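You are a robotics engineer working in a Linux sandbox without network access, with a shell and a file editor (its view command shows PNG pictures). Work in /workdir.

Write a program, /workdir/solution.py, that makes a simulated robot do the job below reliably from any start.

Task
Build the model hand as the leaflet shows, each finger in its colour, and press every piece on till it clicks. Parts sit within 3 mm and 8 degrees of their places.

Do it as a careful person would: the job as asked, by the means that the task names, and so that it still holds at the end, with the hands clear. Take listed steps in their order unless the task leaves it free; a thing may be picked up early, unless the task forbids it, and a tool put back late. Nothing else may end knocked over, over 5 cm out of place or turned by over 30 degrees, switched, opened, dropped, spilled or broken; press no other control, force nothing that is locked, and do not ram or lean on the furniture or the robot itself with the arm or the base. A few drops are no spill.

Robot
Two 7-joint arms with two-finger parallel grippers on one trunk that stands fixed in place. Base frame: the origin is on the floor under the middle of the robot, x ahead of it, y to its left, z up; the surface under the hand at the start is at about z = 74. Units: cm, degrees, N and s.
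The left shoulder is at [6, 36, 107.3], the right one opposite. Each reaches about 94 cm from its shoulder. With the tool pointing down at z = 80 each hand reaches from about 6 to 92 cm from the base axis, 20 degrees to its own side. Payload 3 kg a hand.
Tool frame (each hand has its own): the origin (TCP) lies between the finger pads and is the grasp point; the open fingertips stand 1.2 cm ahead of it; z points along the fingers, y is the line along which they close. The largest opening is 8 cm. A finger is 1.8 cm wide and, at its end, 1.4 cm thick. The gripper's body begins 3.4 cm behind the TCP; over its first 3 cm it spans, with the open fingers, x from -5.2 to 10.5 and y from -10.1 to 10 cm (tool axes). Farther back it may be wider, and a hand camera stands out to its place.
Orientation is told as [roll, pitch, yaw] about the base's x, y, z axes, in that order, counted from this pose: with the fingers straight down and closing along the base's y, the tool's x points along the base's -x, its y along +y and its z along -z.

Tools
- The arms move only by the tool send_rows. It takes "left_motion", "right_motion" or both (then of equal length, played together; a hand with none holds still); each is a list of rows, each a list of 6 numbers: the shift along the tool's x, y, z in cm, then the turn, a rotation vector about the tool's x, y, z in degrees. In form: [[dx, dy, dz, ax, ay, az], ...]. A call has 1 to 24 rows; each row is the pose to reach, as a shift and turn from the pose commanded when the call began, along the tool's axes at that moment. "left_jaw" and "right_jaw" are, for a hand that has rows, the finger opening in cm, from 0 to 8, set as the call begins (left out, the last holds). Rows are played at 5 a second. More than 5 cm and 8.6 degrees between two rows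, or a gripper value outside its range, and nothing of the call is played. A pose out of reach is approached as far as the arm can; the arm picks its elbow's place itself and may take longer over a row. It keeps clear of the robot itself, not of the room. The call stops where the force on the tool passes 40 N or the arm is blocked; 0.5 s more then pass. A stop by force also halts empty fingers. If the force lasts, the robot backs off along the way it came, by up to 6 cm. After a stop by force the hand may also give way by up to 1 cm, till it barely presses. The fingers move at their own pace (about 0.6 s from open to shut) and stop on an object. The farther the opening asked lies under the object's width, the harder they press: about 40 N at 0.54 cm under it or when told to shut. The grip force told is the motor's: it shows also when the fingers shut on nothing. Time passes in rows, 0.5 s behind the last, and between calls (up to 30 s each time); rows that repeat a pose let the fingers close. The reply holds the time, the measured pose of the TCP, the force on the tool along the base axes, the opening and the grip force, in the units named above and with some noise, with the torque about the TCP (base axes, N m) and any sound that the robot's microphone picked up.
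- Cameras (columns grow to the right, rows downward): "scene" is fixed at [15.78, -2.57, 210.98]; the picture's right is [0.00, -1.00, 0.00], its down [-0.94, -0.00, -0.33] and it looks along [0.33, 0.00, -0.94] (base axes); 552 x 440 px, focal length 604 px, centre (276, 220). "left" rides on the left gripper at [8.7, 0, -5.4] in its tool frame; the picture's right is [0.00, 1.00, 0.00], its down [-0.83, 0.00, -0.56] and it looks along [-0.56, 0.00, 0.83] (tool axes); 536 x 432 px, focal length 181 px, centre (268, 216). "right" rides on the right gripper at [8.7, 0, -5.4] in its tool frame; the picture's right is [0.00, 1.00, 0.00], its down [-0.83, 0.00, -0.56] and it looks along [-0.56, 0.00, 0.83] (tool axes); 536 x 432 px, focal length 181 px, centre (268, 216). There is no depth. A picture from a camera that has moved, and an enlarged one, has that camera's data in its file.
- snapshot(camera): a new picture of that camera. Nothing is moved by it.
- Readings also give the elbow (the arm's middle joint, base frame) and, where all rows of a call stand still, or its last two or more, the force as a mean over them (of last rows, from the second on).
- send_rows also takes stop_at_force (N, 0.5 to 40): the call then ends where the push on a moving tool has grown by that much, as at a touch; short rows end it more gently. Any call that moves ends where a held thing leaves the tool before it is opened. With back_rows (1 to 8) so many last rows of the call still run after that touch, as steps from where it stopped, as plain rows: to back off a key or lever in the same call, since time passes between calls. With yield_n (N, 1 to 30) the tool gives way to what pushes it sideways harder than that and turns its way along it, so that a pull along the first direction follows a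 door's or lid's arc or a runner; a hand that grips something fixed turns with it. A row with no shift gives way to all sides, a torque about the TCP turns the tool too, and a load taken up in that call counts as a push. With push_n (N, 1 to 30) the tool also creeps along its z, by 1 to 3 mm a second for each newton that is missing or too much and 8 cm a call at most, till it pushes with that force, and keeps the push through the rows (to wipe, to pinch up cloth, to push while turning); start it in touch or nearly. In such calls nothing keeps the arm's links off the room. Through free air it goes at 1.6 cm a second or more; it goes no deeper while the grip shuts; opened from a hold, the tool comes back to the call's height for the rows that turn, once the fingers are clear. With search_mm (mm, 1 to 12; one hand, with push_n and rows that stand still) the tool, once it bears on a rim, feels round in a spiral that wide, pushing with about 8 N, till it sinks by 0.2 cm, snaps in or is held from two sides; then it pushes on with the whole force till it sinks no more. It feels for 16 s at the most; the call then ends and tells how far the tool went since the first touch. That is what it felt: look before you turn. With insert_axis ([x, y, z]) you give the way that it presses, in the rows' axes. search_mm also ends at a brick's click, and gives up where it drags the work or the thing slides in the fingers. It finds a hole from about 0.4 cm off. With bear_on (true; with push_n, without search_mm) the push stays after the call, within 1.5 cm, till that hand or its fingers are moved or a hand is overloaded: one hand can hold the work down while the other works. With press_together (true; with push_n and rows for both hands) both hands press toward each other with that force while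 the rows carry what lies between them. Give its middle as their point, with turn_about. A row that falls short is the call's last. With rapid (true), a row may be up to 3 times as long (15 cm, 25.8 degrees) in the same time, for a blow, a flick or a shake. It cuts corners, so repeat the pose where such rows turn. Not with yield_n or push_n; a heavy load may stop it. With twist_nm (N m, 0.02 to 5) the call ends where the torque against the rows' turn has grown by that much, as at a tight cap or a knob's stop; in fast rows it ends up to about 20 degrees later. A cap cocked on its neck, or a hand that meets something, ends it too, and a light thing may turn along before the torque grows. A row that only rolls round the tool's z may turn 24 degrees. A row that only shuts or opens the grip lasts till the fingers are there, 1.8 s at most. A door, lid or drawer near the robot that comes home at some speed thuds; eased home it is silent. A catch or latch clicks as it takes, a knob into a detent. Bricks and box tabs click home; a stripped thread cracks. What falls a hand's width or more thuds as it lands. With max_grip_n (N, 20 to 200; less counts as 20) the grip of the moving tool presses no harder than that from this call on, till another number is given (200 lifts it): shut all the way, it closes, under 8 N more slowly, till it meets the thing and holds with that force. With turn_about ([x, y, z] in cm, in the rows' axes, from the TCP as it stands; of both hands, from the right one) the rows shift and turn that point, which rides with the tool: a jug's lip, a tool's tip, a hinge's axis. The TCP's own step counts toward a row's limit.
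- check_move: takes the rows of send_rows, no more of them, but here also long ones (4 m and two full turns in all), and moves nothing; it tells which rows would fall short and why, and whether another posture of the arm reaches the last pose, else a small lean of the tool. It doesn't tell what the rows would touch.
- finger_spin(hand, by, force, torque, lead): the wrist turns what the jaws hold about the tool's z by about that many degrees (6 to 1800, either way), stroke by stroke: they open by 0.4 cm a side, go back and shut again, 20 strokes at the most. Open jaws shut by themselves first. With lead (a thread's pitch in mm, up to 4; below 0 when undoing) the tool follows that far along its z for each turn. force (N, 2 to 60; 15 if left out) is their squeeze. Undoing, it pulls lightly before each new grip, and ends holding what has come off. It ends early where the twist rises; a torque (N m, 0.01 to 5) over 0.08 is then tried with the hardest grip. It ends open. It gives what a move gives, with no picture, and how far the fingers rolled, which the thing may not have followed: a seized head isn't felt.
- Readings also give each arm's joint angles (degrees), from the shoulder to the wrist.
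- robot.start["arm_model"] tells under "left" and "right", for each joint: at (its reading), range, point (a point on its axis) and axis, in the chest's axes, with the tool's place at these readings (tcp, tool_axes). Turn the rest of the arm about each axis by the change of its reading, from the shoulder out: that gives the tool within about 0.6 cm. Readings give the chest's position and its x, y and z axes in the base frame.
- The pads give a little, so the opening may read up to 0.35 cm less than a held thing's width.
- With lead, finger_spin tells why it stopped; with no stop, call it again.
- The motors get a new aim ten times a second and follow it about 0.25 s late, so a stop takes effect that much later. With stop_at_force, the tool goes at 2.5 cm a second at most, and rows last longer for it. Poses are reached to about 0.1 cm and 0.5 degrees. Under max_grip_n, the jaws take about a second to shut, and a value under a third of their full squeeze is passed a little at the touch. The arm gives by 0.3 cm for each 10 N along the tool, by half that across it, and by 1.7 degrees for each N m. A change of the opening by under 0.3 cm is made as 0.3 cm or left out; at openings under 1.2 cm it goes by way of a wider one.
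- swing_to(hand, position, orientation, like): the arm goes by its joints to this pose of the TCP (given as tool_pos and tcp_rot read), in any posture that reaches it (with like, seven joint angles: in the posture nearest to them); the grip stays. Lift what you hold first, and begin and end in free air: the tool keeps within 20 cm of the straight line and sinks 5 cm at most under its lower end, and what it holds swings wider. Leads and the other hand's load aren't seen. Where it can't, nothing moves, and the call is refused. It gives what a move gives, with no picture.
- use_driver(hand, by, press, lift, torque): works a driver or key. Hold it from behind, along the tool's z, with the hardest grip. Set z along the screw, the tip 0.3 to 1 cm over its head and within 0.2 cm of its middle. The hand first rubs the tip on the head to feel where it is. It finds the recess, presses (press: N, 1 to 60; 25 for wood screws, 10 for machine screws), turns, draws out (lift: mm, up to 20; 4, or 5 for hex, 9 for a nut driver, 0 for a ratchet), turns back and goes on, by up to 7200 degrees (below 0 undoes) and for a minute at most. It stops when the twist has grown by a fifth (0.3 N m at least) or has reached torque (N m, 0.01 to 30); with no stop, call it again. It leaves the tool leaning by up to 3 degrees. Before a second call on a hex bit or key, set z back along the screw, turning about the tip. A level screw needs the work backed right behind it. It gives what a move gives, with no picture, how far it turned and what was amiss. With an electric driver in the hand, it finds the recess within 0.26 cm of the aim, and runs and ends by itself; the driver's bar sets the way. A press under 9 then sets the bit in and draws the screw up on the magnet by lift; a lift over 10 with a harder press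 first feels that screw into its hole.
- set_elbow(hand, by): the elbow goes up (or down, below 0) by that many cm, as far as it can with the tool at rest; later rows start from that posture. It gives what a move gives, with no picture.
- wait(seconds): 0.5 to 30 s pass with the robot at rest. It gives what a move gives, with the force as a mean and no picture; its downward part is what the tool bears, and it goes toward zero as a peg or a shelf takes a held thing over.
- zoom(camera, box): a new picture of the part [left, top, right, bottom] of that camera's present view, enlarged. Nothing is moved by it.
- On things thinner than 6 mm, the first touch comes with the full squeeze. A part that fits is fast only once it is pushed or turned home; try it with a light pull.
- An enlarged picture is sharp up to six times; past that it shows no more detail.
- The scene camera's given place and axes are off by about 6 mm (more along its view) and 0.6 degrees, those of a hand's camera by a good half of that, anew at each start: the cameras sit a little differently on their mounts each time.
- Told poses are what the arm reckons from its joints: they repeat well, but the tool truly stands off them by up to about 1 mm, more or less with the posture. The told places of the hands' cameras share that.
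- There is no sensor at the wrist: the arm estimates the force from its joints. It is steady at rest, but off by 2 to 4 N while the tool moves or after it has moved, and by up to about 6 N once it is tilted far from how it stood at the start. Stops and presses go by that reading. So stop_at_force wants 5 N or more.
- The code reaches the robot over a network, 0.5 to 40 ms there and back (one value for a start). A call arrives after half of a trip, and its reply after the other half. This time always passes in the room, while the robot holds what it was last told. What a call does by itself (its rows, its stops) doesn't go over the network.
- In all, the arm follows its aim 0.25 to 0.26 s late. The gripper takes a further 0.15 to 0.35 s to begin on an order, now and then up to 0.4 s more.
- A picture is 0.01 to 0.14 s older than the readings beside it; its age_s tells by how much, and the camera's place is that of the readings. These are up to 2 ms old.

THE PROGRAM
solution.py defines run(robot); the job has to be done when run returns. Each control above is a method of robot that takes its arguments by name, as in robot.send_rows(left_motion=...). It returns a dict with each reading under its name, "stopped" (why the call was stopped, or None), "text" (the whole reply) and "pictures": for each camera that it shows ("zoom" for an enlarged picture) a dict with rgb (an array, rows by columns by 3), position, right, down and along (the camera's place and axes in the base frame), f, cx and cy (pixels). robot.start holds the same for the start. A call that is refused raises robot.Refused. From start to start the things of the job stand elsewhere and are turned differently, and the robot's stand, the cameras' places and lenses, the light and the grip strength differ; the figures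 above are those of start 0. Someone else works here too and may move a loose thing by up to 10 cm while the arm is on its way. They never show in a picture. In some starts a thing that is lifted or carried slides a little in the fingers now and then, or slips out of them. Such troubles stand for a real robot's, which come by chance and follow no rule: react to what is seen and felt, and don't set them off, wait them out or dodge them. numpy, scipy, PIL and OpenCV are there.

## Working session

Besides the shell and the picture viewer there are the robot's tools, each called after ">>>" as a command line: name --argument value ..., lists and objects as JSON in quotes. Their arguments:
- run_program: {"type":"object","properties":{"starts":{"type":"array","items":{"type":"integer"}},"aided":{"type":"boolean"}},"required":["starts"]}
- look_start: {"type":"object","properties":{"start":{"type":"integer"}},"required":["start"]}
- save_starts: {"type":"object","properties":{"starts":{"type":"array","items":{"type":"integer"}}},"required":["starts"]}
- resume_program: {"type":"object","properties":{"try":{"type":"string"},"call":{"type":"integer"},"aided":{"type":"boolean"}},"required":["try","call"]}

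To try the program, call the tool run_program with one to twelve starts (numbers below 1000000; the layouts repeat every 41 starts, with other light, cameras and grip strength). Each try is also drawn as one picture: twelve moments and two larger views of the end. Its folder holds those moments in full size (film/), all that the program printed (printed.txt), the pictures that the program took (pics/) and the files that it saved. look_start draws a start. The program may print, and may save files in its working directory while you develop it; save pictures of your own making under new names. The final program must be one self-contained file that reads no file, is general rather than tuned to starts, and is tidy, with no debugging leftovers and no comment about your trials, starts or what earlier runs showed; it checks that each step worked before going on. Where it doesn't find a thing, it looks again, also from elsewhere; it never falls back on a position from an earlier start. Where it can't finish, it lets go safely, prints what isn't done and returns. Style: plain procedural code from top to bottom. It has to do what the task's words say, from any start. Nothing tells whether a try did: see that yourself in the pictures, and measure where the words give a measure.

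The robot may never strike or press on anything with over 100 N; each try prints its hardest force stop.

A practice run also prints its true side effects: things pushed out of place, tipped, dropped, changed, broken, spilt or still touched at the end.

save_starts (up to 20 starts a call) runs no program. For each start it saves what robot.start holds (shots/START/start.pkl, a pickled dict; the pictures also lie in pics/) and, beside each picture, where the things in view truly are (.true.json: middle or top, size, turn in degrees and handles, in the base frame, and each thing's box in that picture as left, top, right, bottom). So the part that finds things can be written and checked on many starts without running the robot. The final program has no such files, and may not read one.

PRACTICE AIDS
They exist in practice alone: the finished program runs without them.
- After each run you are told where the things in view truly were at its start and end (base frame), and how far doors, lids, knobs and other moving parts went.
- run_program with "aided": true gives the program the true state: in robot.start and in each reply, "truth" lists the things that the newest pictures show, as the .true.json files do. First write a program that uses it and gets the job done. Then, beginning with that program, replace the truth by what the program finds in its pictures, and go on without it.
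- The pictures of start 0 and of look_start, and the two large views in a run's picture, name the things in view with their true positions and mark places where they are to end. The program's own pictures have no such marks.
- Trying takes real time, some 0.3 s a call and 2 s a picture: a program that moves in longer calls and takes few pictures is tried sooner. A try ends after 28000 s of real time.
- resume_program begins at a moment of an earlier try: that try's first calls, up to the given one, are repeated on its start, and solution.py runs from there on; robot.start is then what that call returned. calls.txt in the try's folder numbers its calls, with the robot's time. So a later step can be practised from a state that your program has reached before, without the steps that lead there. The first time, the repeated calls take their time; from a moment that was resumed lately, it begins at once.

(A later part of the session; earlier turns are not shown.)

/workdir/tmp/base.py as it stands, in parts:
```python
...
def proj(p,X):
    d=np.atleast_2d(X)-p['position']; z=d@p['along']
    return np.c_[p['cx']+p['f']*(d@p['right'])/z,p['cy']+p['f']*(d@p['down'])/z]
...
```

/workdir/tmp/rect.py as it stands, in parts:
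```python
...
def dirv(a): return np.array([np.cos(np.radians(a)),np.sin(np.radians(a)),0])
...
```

View /workdir/tmp/a.png

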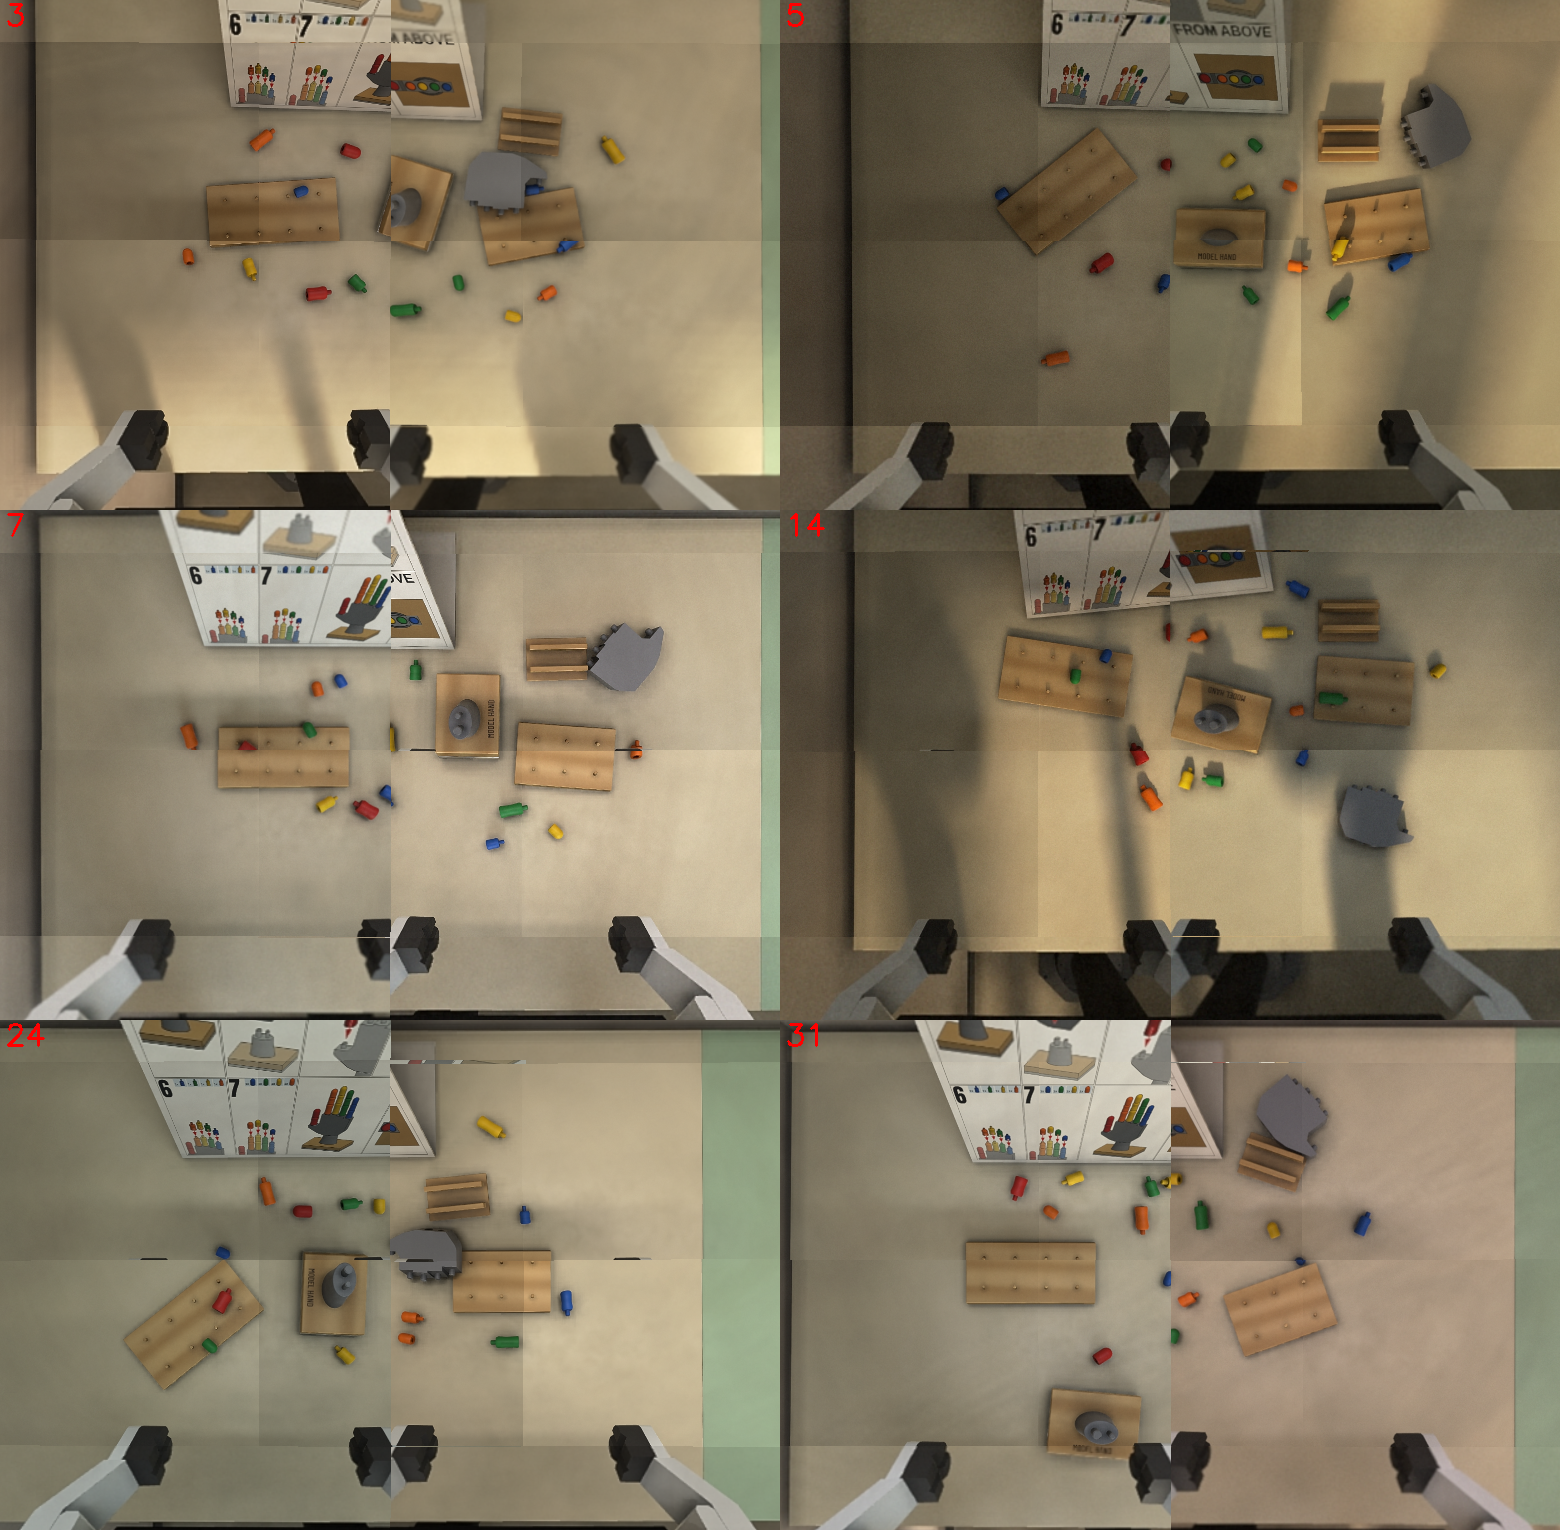

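```bash
cd /workdir; cat > tmp/col.py <<'E'
import sys,glob; sys.path.insert(0,'tmp')
from rect import *
img=np.full((800,1000,3),255,np.uint8)
def put(c,col):
    for u,v in c: cv2.circle(img,(int(400+u*260),int(280-v*200)),2,col,-1)
cols=dict(red=(0,0,255),orange=(0,140,255),yellow=(0,220,220),green=(0,160,0),blue=(255,0,0))
for f in glob.glob('runs/014_start*/survey.pkl'):
    D=pickle.load(open(f,'rb')); T=D['truth']; o=[]
    for h,_,ps in D['views']:
        lg=lambda p:np.log(cv2.blur(p['rgb'].astype(np.float32),(3,3))+6)
        ch=lambda l:np.stack([l[...,0]-l[...,1],l[...,2]-l[...,1]],-1)
        ref=np.median(ch(lg(ps[0]))[40:260,60:480].reshape(-1,2),0); o.append(ref.round(2))
        for p in ps[1:]:
            C=ch(lg(p))-ref
            def samp(X):
                uv=proj(p,X).astype(int); ok=(uv[:,0]>=0)&(uv[:,0]<536)&(uv[:,1]>=0)&(uv[:,1]<432); return C[uv[ok,1],uv[ok,0]]
            for n,t in T.items():
                c=np.array(t['centre'])
                if n.split()[0] in cols: put(samp(c),cols[n.split()[0]])
                elif 'palm' in n: put(samp(c+[0,0,1]),(90,90,90))
                elif 'stand' in n:
                    put(samp([c+dirv(t['yaw'])*a+dirv(t['yaw']+90)*b-1.8*Z for a in(-6,6) for b in (-3.5,3.5)]),(30,80,140))
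            put(samp([[x,y,74] for x in (35,40) for y in range(-50,50,8)]+[[x,y,74] for x in range(40,100,8) for y in (-52,46)]),(200,160,220))
    print(f[5:16],*o)
for u in np.arange(-1,2.1,.5): cv2.putText(img,f'{u}',(int(400+u*260),790),0,.5,(0,0,0))
for v in np.arange(-2.5,1.3,.5): cv2.putText(img,f'{v}',(2,int(280-v*200)),0,.5,(0,0,0))
cv2.imwrite('tmp/a.png',img)
E
python3 tmp/col.py
```

```text
014_start3/ [ 0.1  -0.23] [ 0.11 -0.22] [ 0.1  -0.22] [ 0.11 -0.2 ]
014_start5/ [ 0.11 -0.27] [ 0.11 -0.25] [ 0.12 -0.27] [ 0.1  -0.24]
014_start18 [ 0.08 -0.19] [ 0.09 -0.2 ] [ 0.08 -0.18] [ 0.08 -0.2 ]
014_start14 [ 0.1  -0.25] [ 0.13 -0.28] [ 0.07 -0.19] [ 0.1  -0.23]
014_start1/ [ 0.18 -0.29] [ 0.09 -0.22] [ 0.17 -0.29] [ 0.09 -0.21]
014_start8/ [ 0.1  -0.26] [ 0.11 -0.28] [ 0.1  -0.25] [ 0.11 -0.26]
014_start31 [ 0.13 -0.16] [ 0.06 -0.16] [ 0.13 -0.15] [ 0.05 -0.13]
014_start0/ [ 0.17 -0.26] [ 0.09 -0.23] [ 0.16 -0.25] [ 0.09 -0.19]
014_start7/ [ 0.09 -0.17] [ 0.07 -0.16] [ 0.08 -0.17] [ 0.06 -0.13]
014_start12 [ 0.1  -0.25] [ 0.15 -0.28] [ 0.1  -0.25] [ 0.15 -0.26]
014_start24 [ 0.08 -0.2 ] [ 0.03 -0.18] [ 0.08 -0.19] [ 0.03 -0.16]
014_start30 [ 0.11 -0.29] [ 0.12 -0.26] [ 0.12 -0.27] [ 0.12 -0.24]
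```

View /workdir/tmp/a.png

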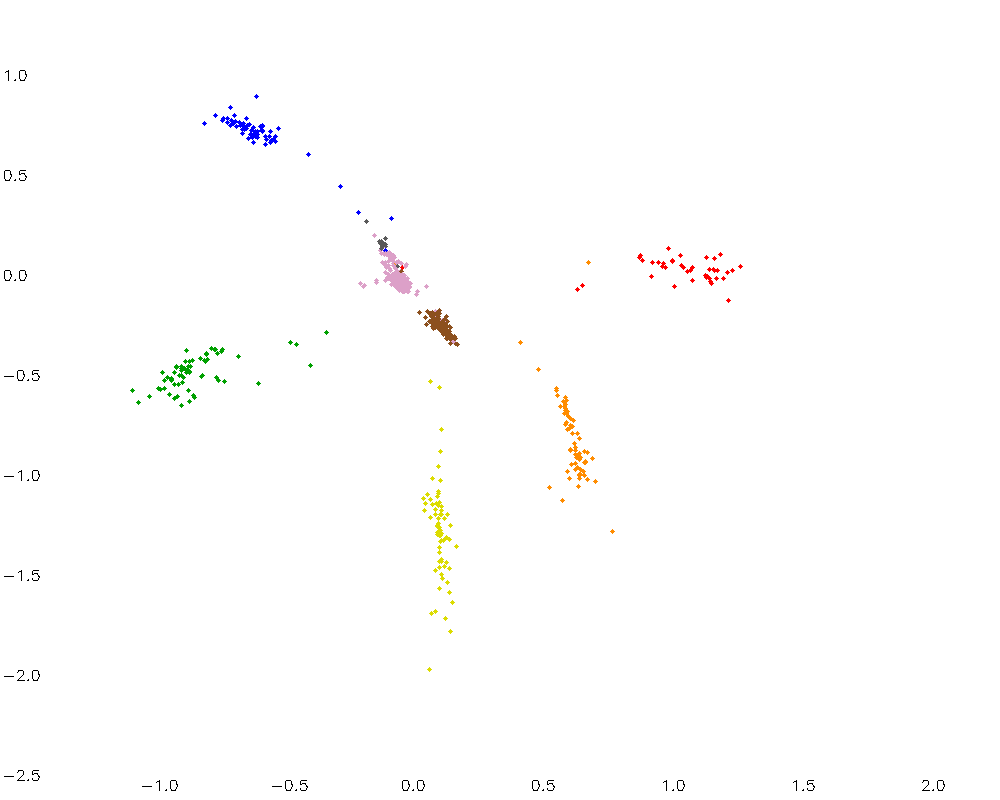

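```bash
cd /workdir; ls; ls tmp runs; cat tmp/base.py; cat tmp/tab.py; cat tmp/m.py
```

```text
pics
runs
shots
solution.py
start0
tmp
runs:
002_start1
005_start0
006_start0
007_start0
008_start0
009_start8
010_start8
011_start2
012_start2
013_start0
014_start0
014_start1
014_start12
014_start14
014_start18
014_start24
014_start3
014_start30
014_start31
014_start5
014_start7
014_start8

tmp:
a.png
base.py
col.py
far.py
kin.py
m.py
m0.png
m1.png
mont.py
rect.py
t.py
tab.py
v.py
import numpy as np, cv2, time, pickle
from scipy.spatial.transform import Rotation as Rot
R0=np.diag([-1.,1,-1])
S={}
def rpy2R(r): return Rot.from_euler('xyz',r,degrees=True).as_matrix()@R0
def R2rpy(R): return Rot.from_matrix(R@R0).as_euler('xyz',degrees=True)
def note(r):
    for k,v in r.items():
        if k.startswith(('left_','right_')) or k=='time': S[k]=v
    return r
def pose(h): return np.array(S[h+'_tool_pos']),rpy2R(S[h+'_tcp_rot'])
def goto(robot,h,p,R,jaw=None,step=4.0,**kw):
    p0,Ra=pose(h); d=Ra.T@(np.array(p)-p0); w=Rot.from_matrix(Ra.T@R).as_rotvec(degrees=True)
    n=max(1,int(np.ceil(max(np.linalg.norm(d)/step,np.linalg.norm(w)/8))))
    if n>24:
        goto(robot,h,p0+Ra@d/2,Ra@Rot.from_rotvec(w/2,degrees=True).as_matrix(),jaw,step); return goto(robot,h,p,R,jaw,step,**kw)
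    rows=[list(map(float,np.r_[d,w]*(i+1)/n)) for i in range(n)]
    a={h+'_motion':rows}
    if jaw is not None: a[h+'_jaw']=jaw
    t=time.time()
    r=note(robot.send_rows(**a,**kw))
    print('goto',h,np.round(p,2),'->',S[h+'_tool_pos'],S[h+'_tcp_rot'],r['stopped'],list(r.get('pictures',{})),round(time.time()-t,2))
    return r
def camR(cam_dir,cam_down):
    # tool rotation for which the camera looks along cam_dir, picture's down near cam_down
    a=np.array(cam_dir,float);a/=np.linalg.norm(a);d=np.array(cam_down,float);d-=a*(a@d);d/=np.linalg.norm(d)
    C=np.c_[np.cross(d,a),d,a]
    T=np.array([[0,-.827,-.562],[1,0,0],[0,-.562,.827]])
    return Rot.from_matrix(C@T.T).as_matrix()
CAM=np.array([8.7,0,-5.4])
def proj(p,X):
    d=np.atleast_2d(X)-p['position']; z=d@p['along']
    return np.c_[p['cx']+p['f']*(d@p['right'])/z,p['cy']+p['f']*(d@p['down'])/z]
def save(p,name):
    cv2.imwrite(name+'.png',p['rgb'][:,:,::-1]); pickle.dump((p,dict(S)),open(name+'.pkl','wb'))
def zoom_at(robot,cam,X,half,name,pic=None):
    pic=pic or robot.snapshot(camera=cam)['pictures'][cam]
    u,v=proj(pic,X)[0]; H,W=pic['rgb'].shape[:2]
    hv=half*H/W
    box=[int(max(0,u-half)),int(max(0,v-hv)),int(min(W,u+half)),int(min(H,v+hv))]
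    t=time.time()
    z=robot.zoom(camera=cam,box=box)['pictures']['zoom']; save(z,name); print(name,box,z['f'],z['cx'],z['cy'],time.time()-t); return z
def dirv(a): return np.array([np.cos(np.radians(a)),np.sin(np.radians(a)),0])
Z=np.array([0,0,1.])
def leanR(psi,theta,cam_up):
    z=-np.sin(np.radians(theta))*dirv(psi)-np.cos(np.radians(theta))*Z
    x=(-np.cos(np.radians(theta))*dirv(psi)+np.sin(np.radians(theta))*Z)*(1 if cam_up else -1)
    return np.c_[x,np.cross(z,x),z]
LO=np.array([-164,-99,-164,6,-164,-33,-209.]);HI=np.array([164,99,164,174,164,179,119.])
def ik(h,p,R,step=3):
    sg=-1 if h=='left' else 1
    S0=np.array([6,-36*sg,107.3]); q7=np.radians(np.arange(-208,119,step))*sg
    x6=np.cos(q7)[:,None]*R[:,0]-np.sin(q7)[:,None]*R[:,1]; z6=R[:,2]; y6=np.cross(z6,x6)
    d=p-20.7*z6+8.8*x6-S0; L2=(d*d).sum(1); out=[]
    with np.errstate(invalid='ignore'):
        q4=np.radians(26.76)+np.arccos((L2-32.66**2-39.276**2)/(2*32.66*39.276))
        dx=8.25*np.cos(q4)-31.6*np.sin(q4)-8.25; dz=8.25*np.sin(q4)+31.6*np.cos(q4)+38.4
        A=d@z6;B=-(d*x6).sum(1)
        for s in (1,-1):
            q6=np.arctan2(B,A)+s*np.arccos(dz/np.hypot(A,B)); q6=(q6+np.pi/2)%(2*np.pi)-np.pi/2
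            z4=np.cos(q6)[:,None]*z6-np.sin(q6)[:,None]*x6; x4=(d-dz[:,None]*z4)/dx[:,None]; y4=np.cross(z4,x4)
            q5=np.arctan2(-(y6*x4).sum(1),(y6*y4).sum(1))
            z3=np.cos(q4)[:,None]*z4-np.sin(q4)[:,None]*x4; x3=np.cross(y4,z3)
            for t in (1,-1):
                q2=t*np.arccos(np.clip(z3[:,2],-1,1)); q1=np.arctan2(t*z3[:,1],t*z3[:,0]); q3=np.arctan2(t*y4[:,2],-t*x3[:,2])
                out.append(np.degrees(np.c_[sg*q1,q2,sg*q3,q4,sg*q5,q6,sg*q7]))
    Q=np.vstack(out); return Q[((Q>LO)&(Q<HI)).all(1)]
def bestq(h,p,R):
    Q=ik(h,np.array(p,float),R)
    if not len(Q): return None
    m=np.minimum(Q-LO,HI-Q).min(1)
    c=np.abs(Q[:,2])*0.5+np.abs(Q[:,0]-15)*0.2+np.abs(Q[:,4])*0.1+3*np.maximum(0,25-m)
    return Q[np.argmin(c)]
def swing(robot,h,p,R):
    q=bestq(h,p,R); t=time.time()
    r=note(robot.swing_to(hand=h,position=list(map(float,p)),orientation=list(map(float,R2rpy(R))),like=list(map(float,q))))
    print('swing',h,np.round(p,1),q.round(0),'->',S[h+'_joint angles'],S[h+'_tool_pos'],r['stopped'],S['time'],round(time.time()-t,1)); return r
def jaw(robot,h,w,**kw):
    r=note(robot.send_rows(**{h+'_motion':[[0]*6],h+'_jaw':w},**kw)); print('jaw',w,S[h+'_finger_gap'],S[h+'_gripper_force'],extra(r)); return r
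def extra(r): return [l for l in r['text'].split('\n') if not l.startswith(('left','right','time','chest'))]
def snap(robot,cam,name):
    r=robot.snapshot(camera=cam); save(r['pictures'][cam],name); return r
def truth(robot,name):
    r=robot.snapshot(camera='scene'); T={t['name']:t for t in r['truth']}; print(name,T.get(name)); return T.get(name),r['pictures']['scene']
import json,glob,numpy as np,collections
def truth(s):
    T={}
    for c in ['scene','left','right']:
        for t in json.load(open(f'shots/{s}/pics/000_{c}.true.json'))['things']:
            T.setdefault(t['name'],t)
    return T
if __name__=='__main__':
  sizes=collections.defaultdict(set)
  for s in range(43):
    T=truth(s)
    st=T.get('wrist stand'); p=T.get('printed palm')
    P=np.array([t['centre'] for n,t in T.items() if 'joint' in n or 'tip' in n])
    odd=[(n.replace(' finger','').replace(' joint',''),t['centre'][2],t['tilt']) for n,t in T.items() if ('joint' in n or 'tip' in n) and (abs(t['tilt']-90)>4)]
    print(s,len(T),'stand',st and (st['centre'],st['yaw']),'palm',p and (p['centre'],p['yaw'],p['tilt']),'x',P[:,0].min(),P[:,0].max(),'y',P[:,1].min(),P[:,1].max(),'onboard',(P[:,2]>st['centre'][2]-2.3).sum(),odd)
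    for n,t in T.items(): sizes[n].add(tuple(t['size']))
  for n,v in sizes.items(): print(n,v)
import cv2,numpy as np,sys
# m.py out cols scale files...
out,cols,sc=sys.argv[1],int(sys.argv[2]),float(sys.argv[3])
ims=[cv2.imread(f) for f in sys.argv[4:]]
W,H=int(536*sc),int(432*sc)
o=[]
for f,i in zip(sys.argv[4:],ims):
    i=cv2.resize(i,(W,H),interpolation=cv2.INTER_AREA if sc<1 else cv2.INTER_CUBIC); cv2.putText(i,f.split('/')[-1][:-4],(3,14),0,0.5,(255,0,255),1); o.append(i)
while len(o)%cols: o.append(o[0]*0)
cv2.imwrite(out,np.vstack([np.hstack(o[i:i+cols]) for i in range(0,len(o),cols)]))
```

View /workdir/start0/pics/000_scene.png

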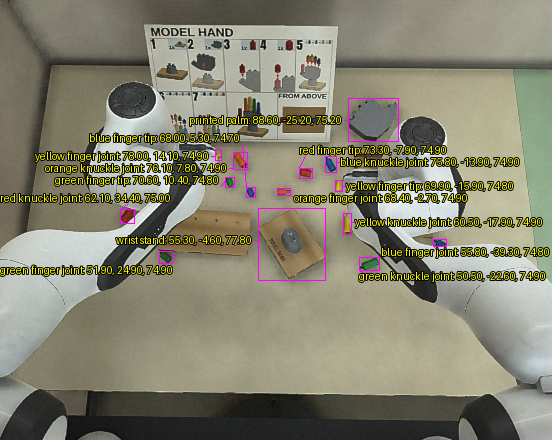

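```bash
cd /workdir; cat solution.py | sed -n '75,140p'; cat tmp/v.py; cat tmp/rect.py; ls runs/014_start0 runs/014_start0/pics | head -80; python -c "
import json
for t in json.load(open('shots/0/pics/000_scene.true.json'))['things'][:3]: print(t)
"
```

```text
    q=bestq(h,p,R); t=time.time()
    r=note(robot.swing_to(hand=h,position=list(map(float,p)),orientation=list(map(float,R2rpy(R))),like=list(map(float,q))))
    print('swing',h,np.round(p,1),q.round(0),'->',S[h+'_joint angles'],S[h+'_tool_pos'],r['stopped'],S['time'],round(time.time()-t,1)); return r
def jaw(robot,h,w,**kw):
    r=note(robot.send_rows(**{h+'_motion':[[0]*6],h+'_jaw':w},**kw)); print('jaw',w,S[h+'_finger_gap'],S[h+'_gripper_force'],extra(r)); return r
def extra(r): return [l for l in r['text'].split('\n') if not l.startswith(('left','right','time','chest'))]
def snap(robot,cam,name):
    r=robot.snapshot(camera=cam); save(r['pictures'][cam],name); return r
def truth(robot,name):
    r=robot.snapshot(camera='scene'); T={t['name']:t for t in r['truth']}; print(name,T.get(name)); return T.get(name),r['pictures']['scene']
def run(robot):
    note(robot.start); T={t['name']:t for t in robot.start['truth']}; D={'start':robot.start,'views':[],'fingers':{},'close':[]}
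    R=leanR(180,34.2,True)
    def zoom(h,box): 
        return robot.zoom(camera=h,box=box)['pictures']['zoom']
    for h,s in (('right',-1),('left',1)):
        swing(robot,h,np.array([48,22*s,112])-R@CAM,R)
    for x in (48,76):
        for h,s in (('right',-1),('left',1)):
            if x!=48: goto(robot,h,np.array([x,22*s,112])-R@CAM,R)
            r=robot.snapshot(camera=h)
            for t in r['truth']: T.setdefault(t['name'],t)
            D['views'].append((h,dict(S),[r['pictures'][h],zoom(h,[54,110,268,283]),zoom(h,[268,110,482,283])]))
            if x==48: D['fingers'][h]=(dict(S),[zoom(h,[140,250,230,322]),zoom(h,[306,250,396,322])])
    D['truth']=T
    if abs(T['wrist stand']['centre'][0]-55.3)<0.15 and abs(T['wrist stand']['centre'][1]+4.6)<0.15:
        for h,s in (('right',-1),('left',1)):
            for n,t in T.items():
                c=np.array(t['centre'])
                if c[1]*s>0 and ('finger' in n or 'joint' in n):
                    goto(robot,h,c+[0,0,18]-R@CAM,R)
                    D['close'].append((h,n,dict(S),zoom(h,[223,180,313,252])))
            goto(robot,h,np.array([60,35*s,112])-R@CAM,R)
    pickle.dump(D,open('survey.pkl','wb'))
import sys; sys.path.insert(0,'tmp')
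from rect import *
def top(p,z,s=6):
    xs=np.arange(105,20,-1/s); ys=np.arange(65,-65,-1/s)
    Y,X=np.meshgrid(ys,xs); P=np.stack([X,Y,X*0+z],-1)
    uv=(proj(p,P.reshape(-1,3))-0.5).reshape(*X.shape,2).astype(np.float32)
    ok=(uv[...,0]>0)&(uv[...,0]<535)&(uv[...,1]>0)&(uv[...,1]<431)
    return cv2.remap(p['rgb'][:,:,::-1].copy(),uv[...,0],uv[...,1],cv2.INTER_LINEAR),ok,np.hypot(X-p['position'][0]-3,Y-p['position'][1])
ims=[]
for s in (3,5,7,14,24,31):
    D=pickle.load(open(f'runs/014_start{s}/survey.pkl','rb')); best=None
    for h,_,ps in D['views']:
        for k,p in enumerate(ps):
            im,ok,d=top(p,74); d=np.where(ok,d+(30 if k==0 else 0),1e9)
            if best is None: best,bd=im,d
            else: m=d<bd; best[m]=im[m]; bd[m]=d[m]
    cv2.putText(best,str(s),(5,25),0,1,(0,0,255),2); ims.append(best)
cv2.imwrite('tmp/a.png',np.vstack([np.hstack(ims[i:i+2]) for i in (0,2,4)]))
import sys; sys.path.insert(0,'/workdir/tmp')
from base import *
def rect(p,O,ex,ey,xr,yr,s,grid=True):
    xs=np.arange(xr[0]*s,xr[1]*s)/s; ys=np.arange(yr[1]*s,yr[0]*s,-1)/s
    X,Y=np.meshgrid(xs,ys); P=np.array(O)+X[...,None]*np.array(ex)+Y[...,None]*np.array(ey)
    uv=(proj(p,P.reshape(-1,3))-0.5).reshape(*X.shape,2).astype(np.float32)
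    im=cv2.remap(p['rgb'][:,:,::-1].copy(),uv[...,0],uv[...,1],cv2.INTER_CUBIC)
    if grid:
        o=im.copy()
        for x in range(int(np.ceil(xr[0])),int(xr[1])+1):
            u=int(round((x-xr[0])*s)); cv2.line(o,(u,0),(u,im.shape[0]),(255,255,0),1); cv2.putText(im,str(x),(u+2,12),0,0.4,(255,255,255),1); cv2.putText(o,str(x),(u+2,12),0,0.4,(255,255,255),1)
        for y in range(int(np.ceil(yr[0])),int(yr[1])+1):
            v=int(round((yr[1]-y)*s)); cv2.line(o,(0,v),(im.shape[1],v),(255,255,0),1); cv2.putText(im,str(y),(2,v-2),0,0.4,(255,255,255),1); cv2.putText(o,str(y),(2,v-2),0,0.4,(255,255,255),1)
        im=cv2.addWeighted(im,0.7,o,0.3,0)
    return im
def L(f): return pickle.load(open(f,'rb'))[0]
def dirv(a): return np.array([np.cos(np.radians(a)),np.sin(np.radians(a)),0])
if __name__=='__main__':
    a=rect(L('runs/006_start0/palm_top.pkl'),[88.6,-25.2,76.4],dirv(135),dirv(45),(-7,7),(-5.5,5.5),70)
    b=rect(L('runs/008_start0/stand_side.pkl'),[55.3,-4.6,74],dirv(-148),[0,0,1],(-4,4),(-2,9),70)
    cv2.imwrite('tmp/a.png',np.hstack([a,b]))
runs/014_start0:
calls.txt
film
film.png
pics
printed.txt
solution.py
survey.pkl

runs/014_start0/pics:
000_left.json
000_left.png
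000_right.json
000_right.png
000_scene.json
000_scene.png
004_right.json
004_right.png
005_zoom.json
005_zoom.png
006_zoom.json
006_zoom.png
007_zoom.json
007_zoom.png
008_zoom.json
008_zoom.png
009_left.json
009_left.png
010_zoom.json
010_zoom.png
011_zoom.json
011_zoom.png
012_zoom.json
012_zoom.png
013_zoom.json
013_zoom.png
015_right.json
015_right.png
016_zoom.json
016_zoom.png
017_zoom.json
017_zoom.png
019_left.json
019_left.png
020_zoom.json
020_zoom.png
021_zoom.json
021_zoom.png
024_zoom.json
024_zoom.png
026_zoom.json
026_zoom.png
028_zoom.json
028_zoom.png
030_zoom.json
030_zoom.png
033_zoom.json
033_zoom.png
035_zoom.json
035_zoom.png
038_zoom.json
038_zoom.png
041_zoom.json
041_zoom.png
044_zoom.json
044_zoom.png
046_zoom.json
046_zoom.png
048_zoom.json
048_zoom.png
051_zoom.json
051_zoom.png
053_zoom.json
053_zoom.png
055_zoom.json
055_zoom.png
{'name': 'wrist stand', 'centre': [55.3, -4.6, 77.8], 'size': [14.0, 10.0, 7.6], 'yaw': -148.0, 'tilt': 0, 'foot_top_z': [74.0, 81.6], 'box': [258, 208, 325, 280]}
{'name': 'printed palm', 'centre': [88.6, -25.2, 75.2], 'size': [12.6, 2.4, 9.5], 'yaw': 135.0, 'tilt': 90, 'foot_top_z': [74.0, 76.4], 'box': [348, 98, 398, 141]}
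{'name': 'red knuckle joint', 'centre': [62.1, 34.4, 75.0], 'size': [2.2, 2.1, 3.9], 'yaw': 57.0, 'tilt': 89, 'foot_top_z': [74.0, 76.1], 'box': [120, 209, 134, 223]}
```

```bash
cd /workdir; cat > tmp/w.py <<'E'
import pickle,cv2,numpy as np,sys
d=pickle.load(open('runs/014_start0/survey.pkl','rb'))
ims=[c[3]['rgb'][:,:,::-1] for c in d['close']]
ims=[cv2.resize(i,(268,216),interpolation=cv2.INTER_AREA) for i in ims]
for h in d['fingers']:
    for p in d['fingers'][h][1]: ims.append(cv2.resize(p['rgb'][:,:,::-1],(268,216),interpolation=cv2.INTER_AREA))
while len(ims)%5: ims.append(ims[0]*0)
cv2.imwrite('tmp/a.png',np.vstack([np.hstack(ims[i:i+5]) for i in range(0,len(ims),5)]))
print(d['close'][0][3].keys(), d['close'][0][3]['rgb'].shape, d['close'][0][3]['f'])
E
python tmp/w.py
```

```text
dict_keys(['position', 'right', 'down', 'along', 'f', 'cx', 'cy', 'age_s', 'rgb']) (432, 536, 3) 1080.4
```

View /workdir/tmp/a.png

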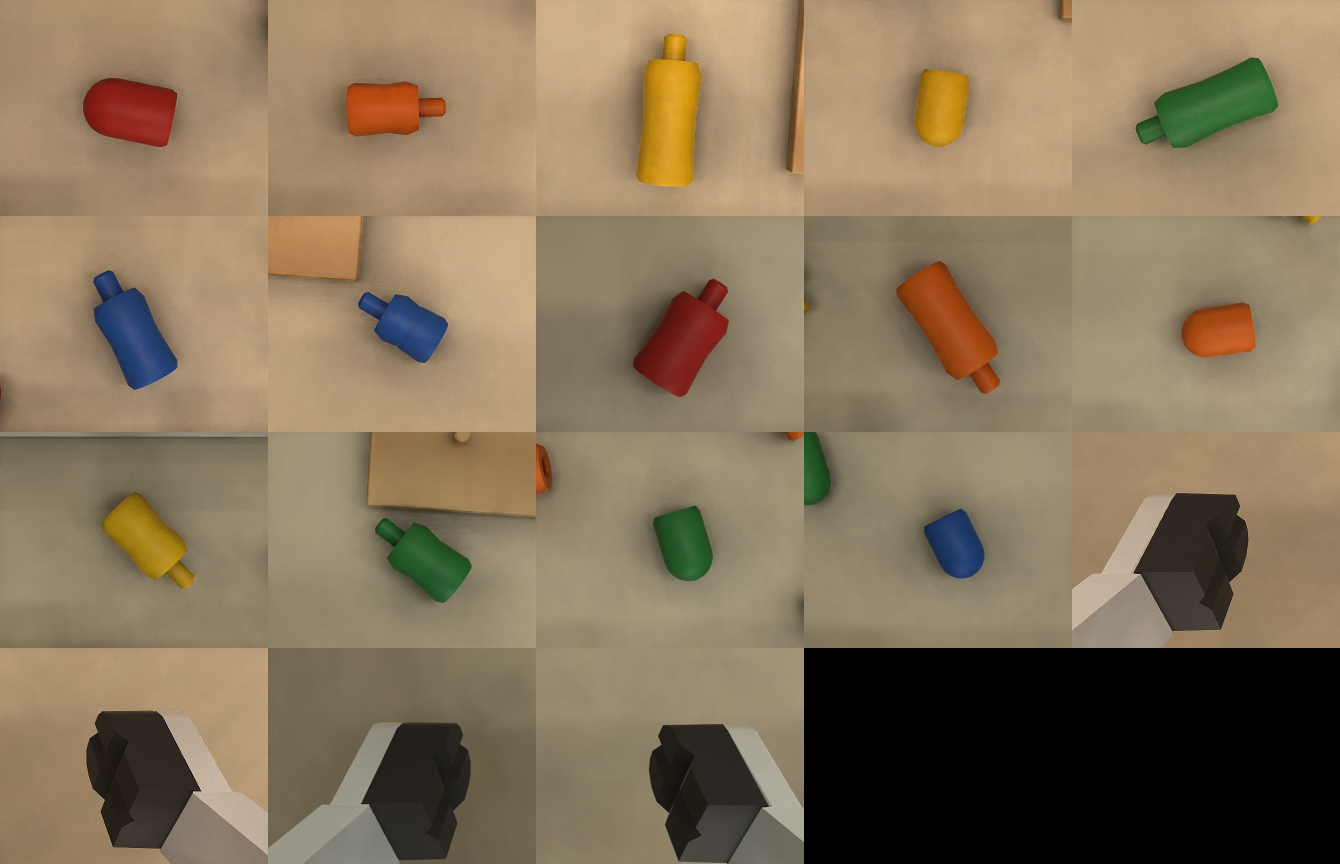

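```bash
cd /workdir; sed -i 's/for s in (3,5,7,14,24,31):/for s in map(int,sys.argv[1:]):/' tmp/v.py; python tmp/v.py 0 1 8 12 18 30
```

```text
(no output)
```

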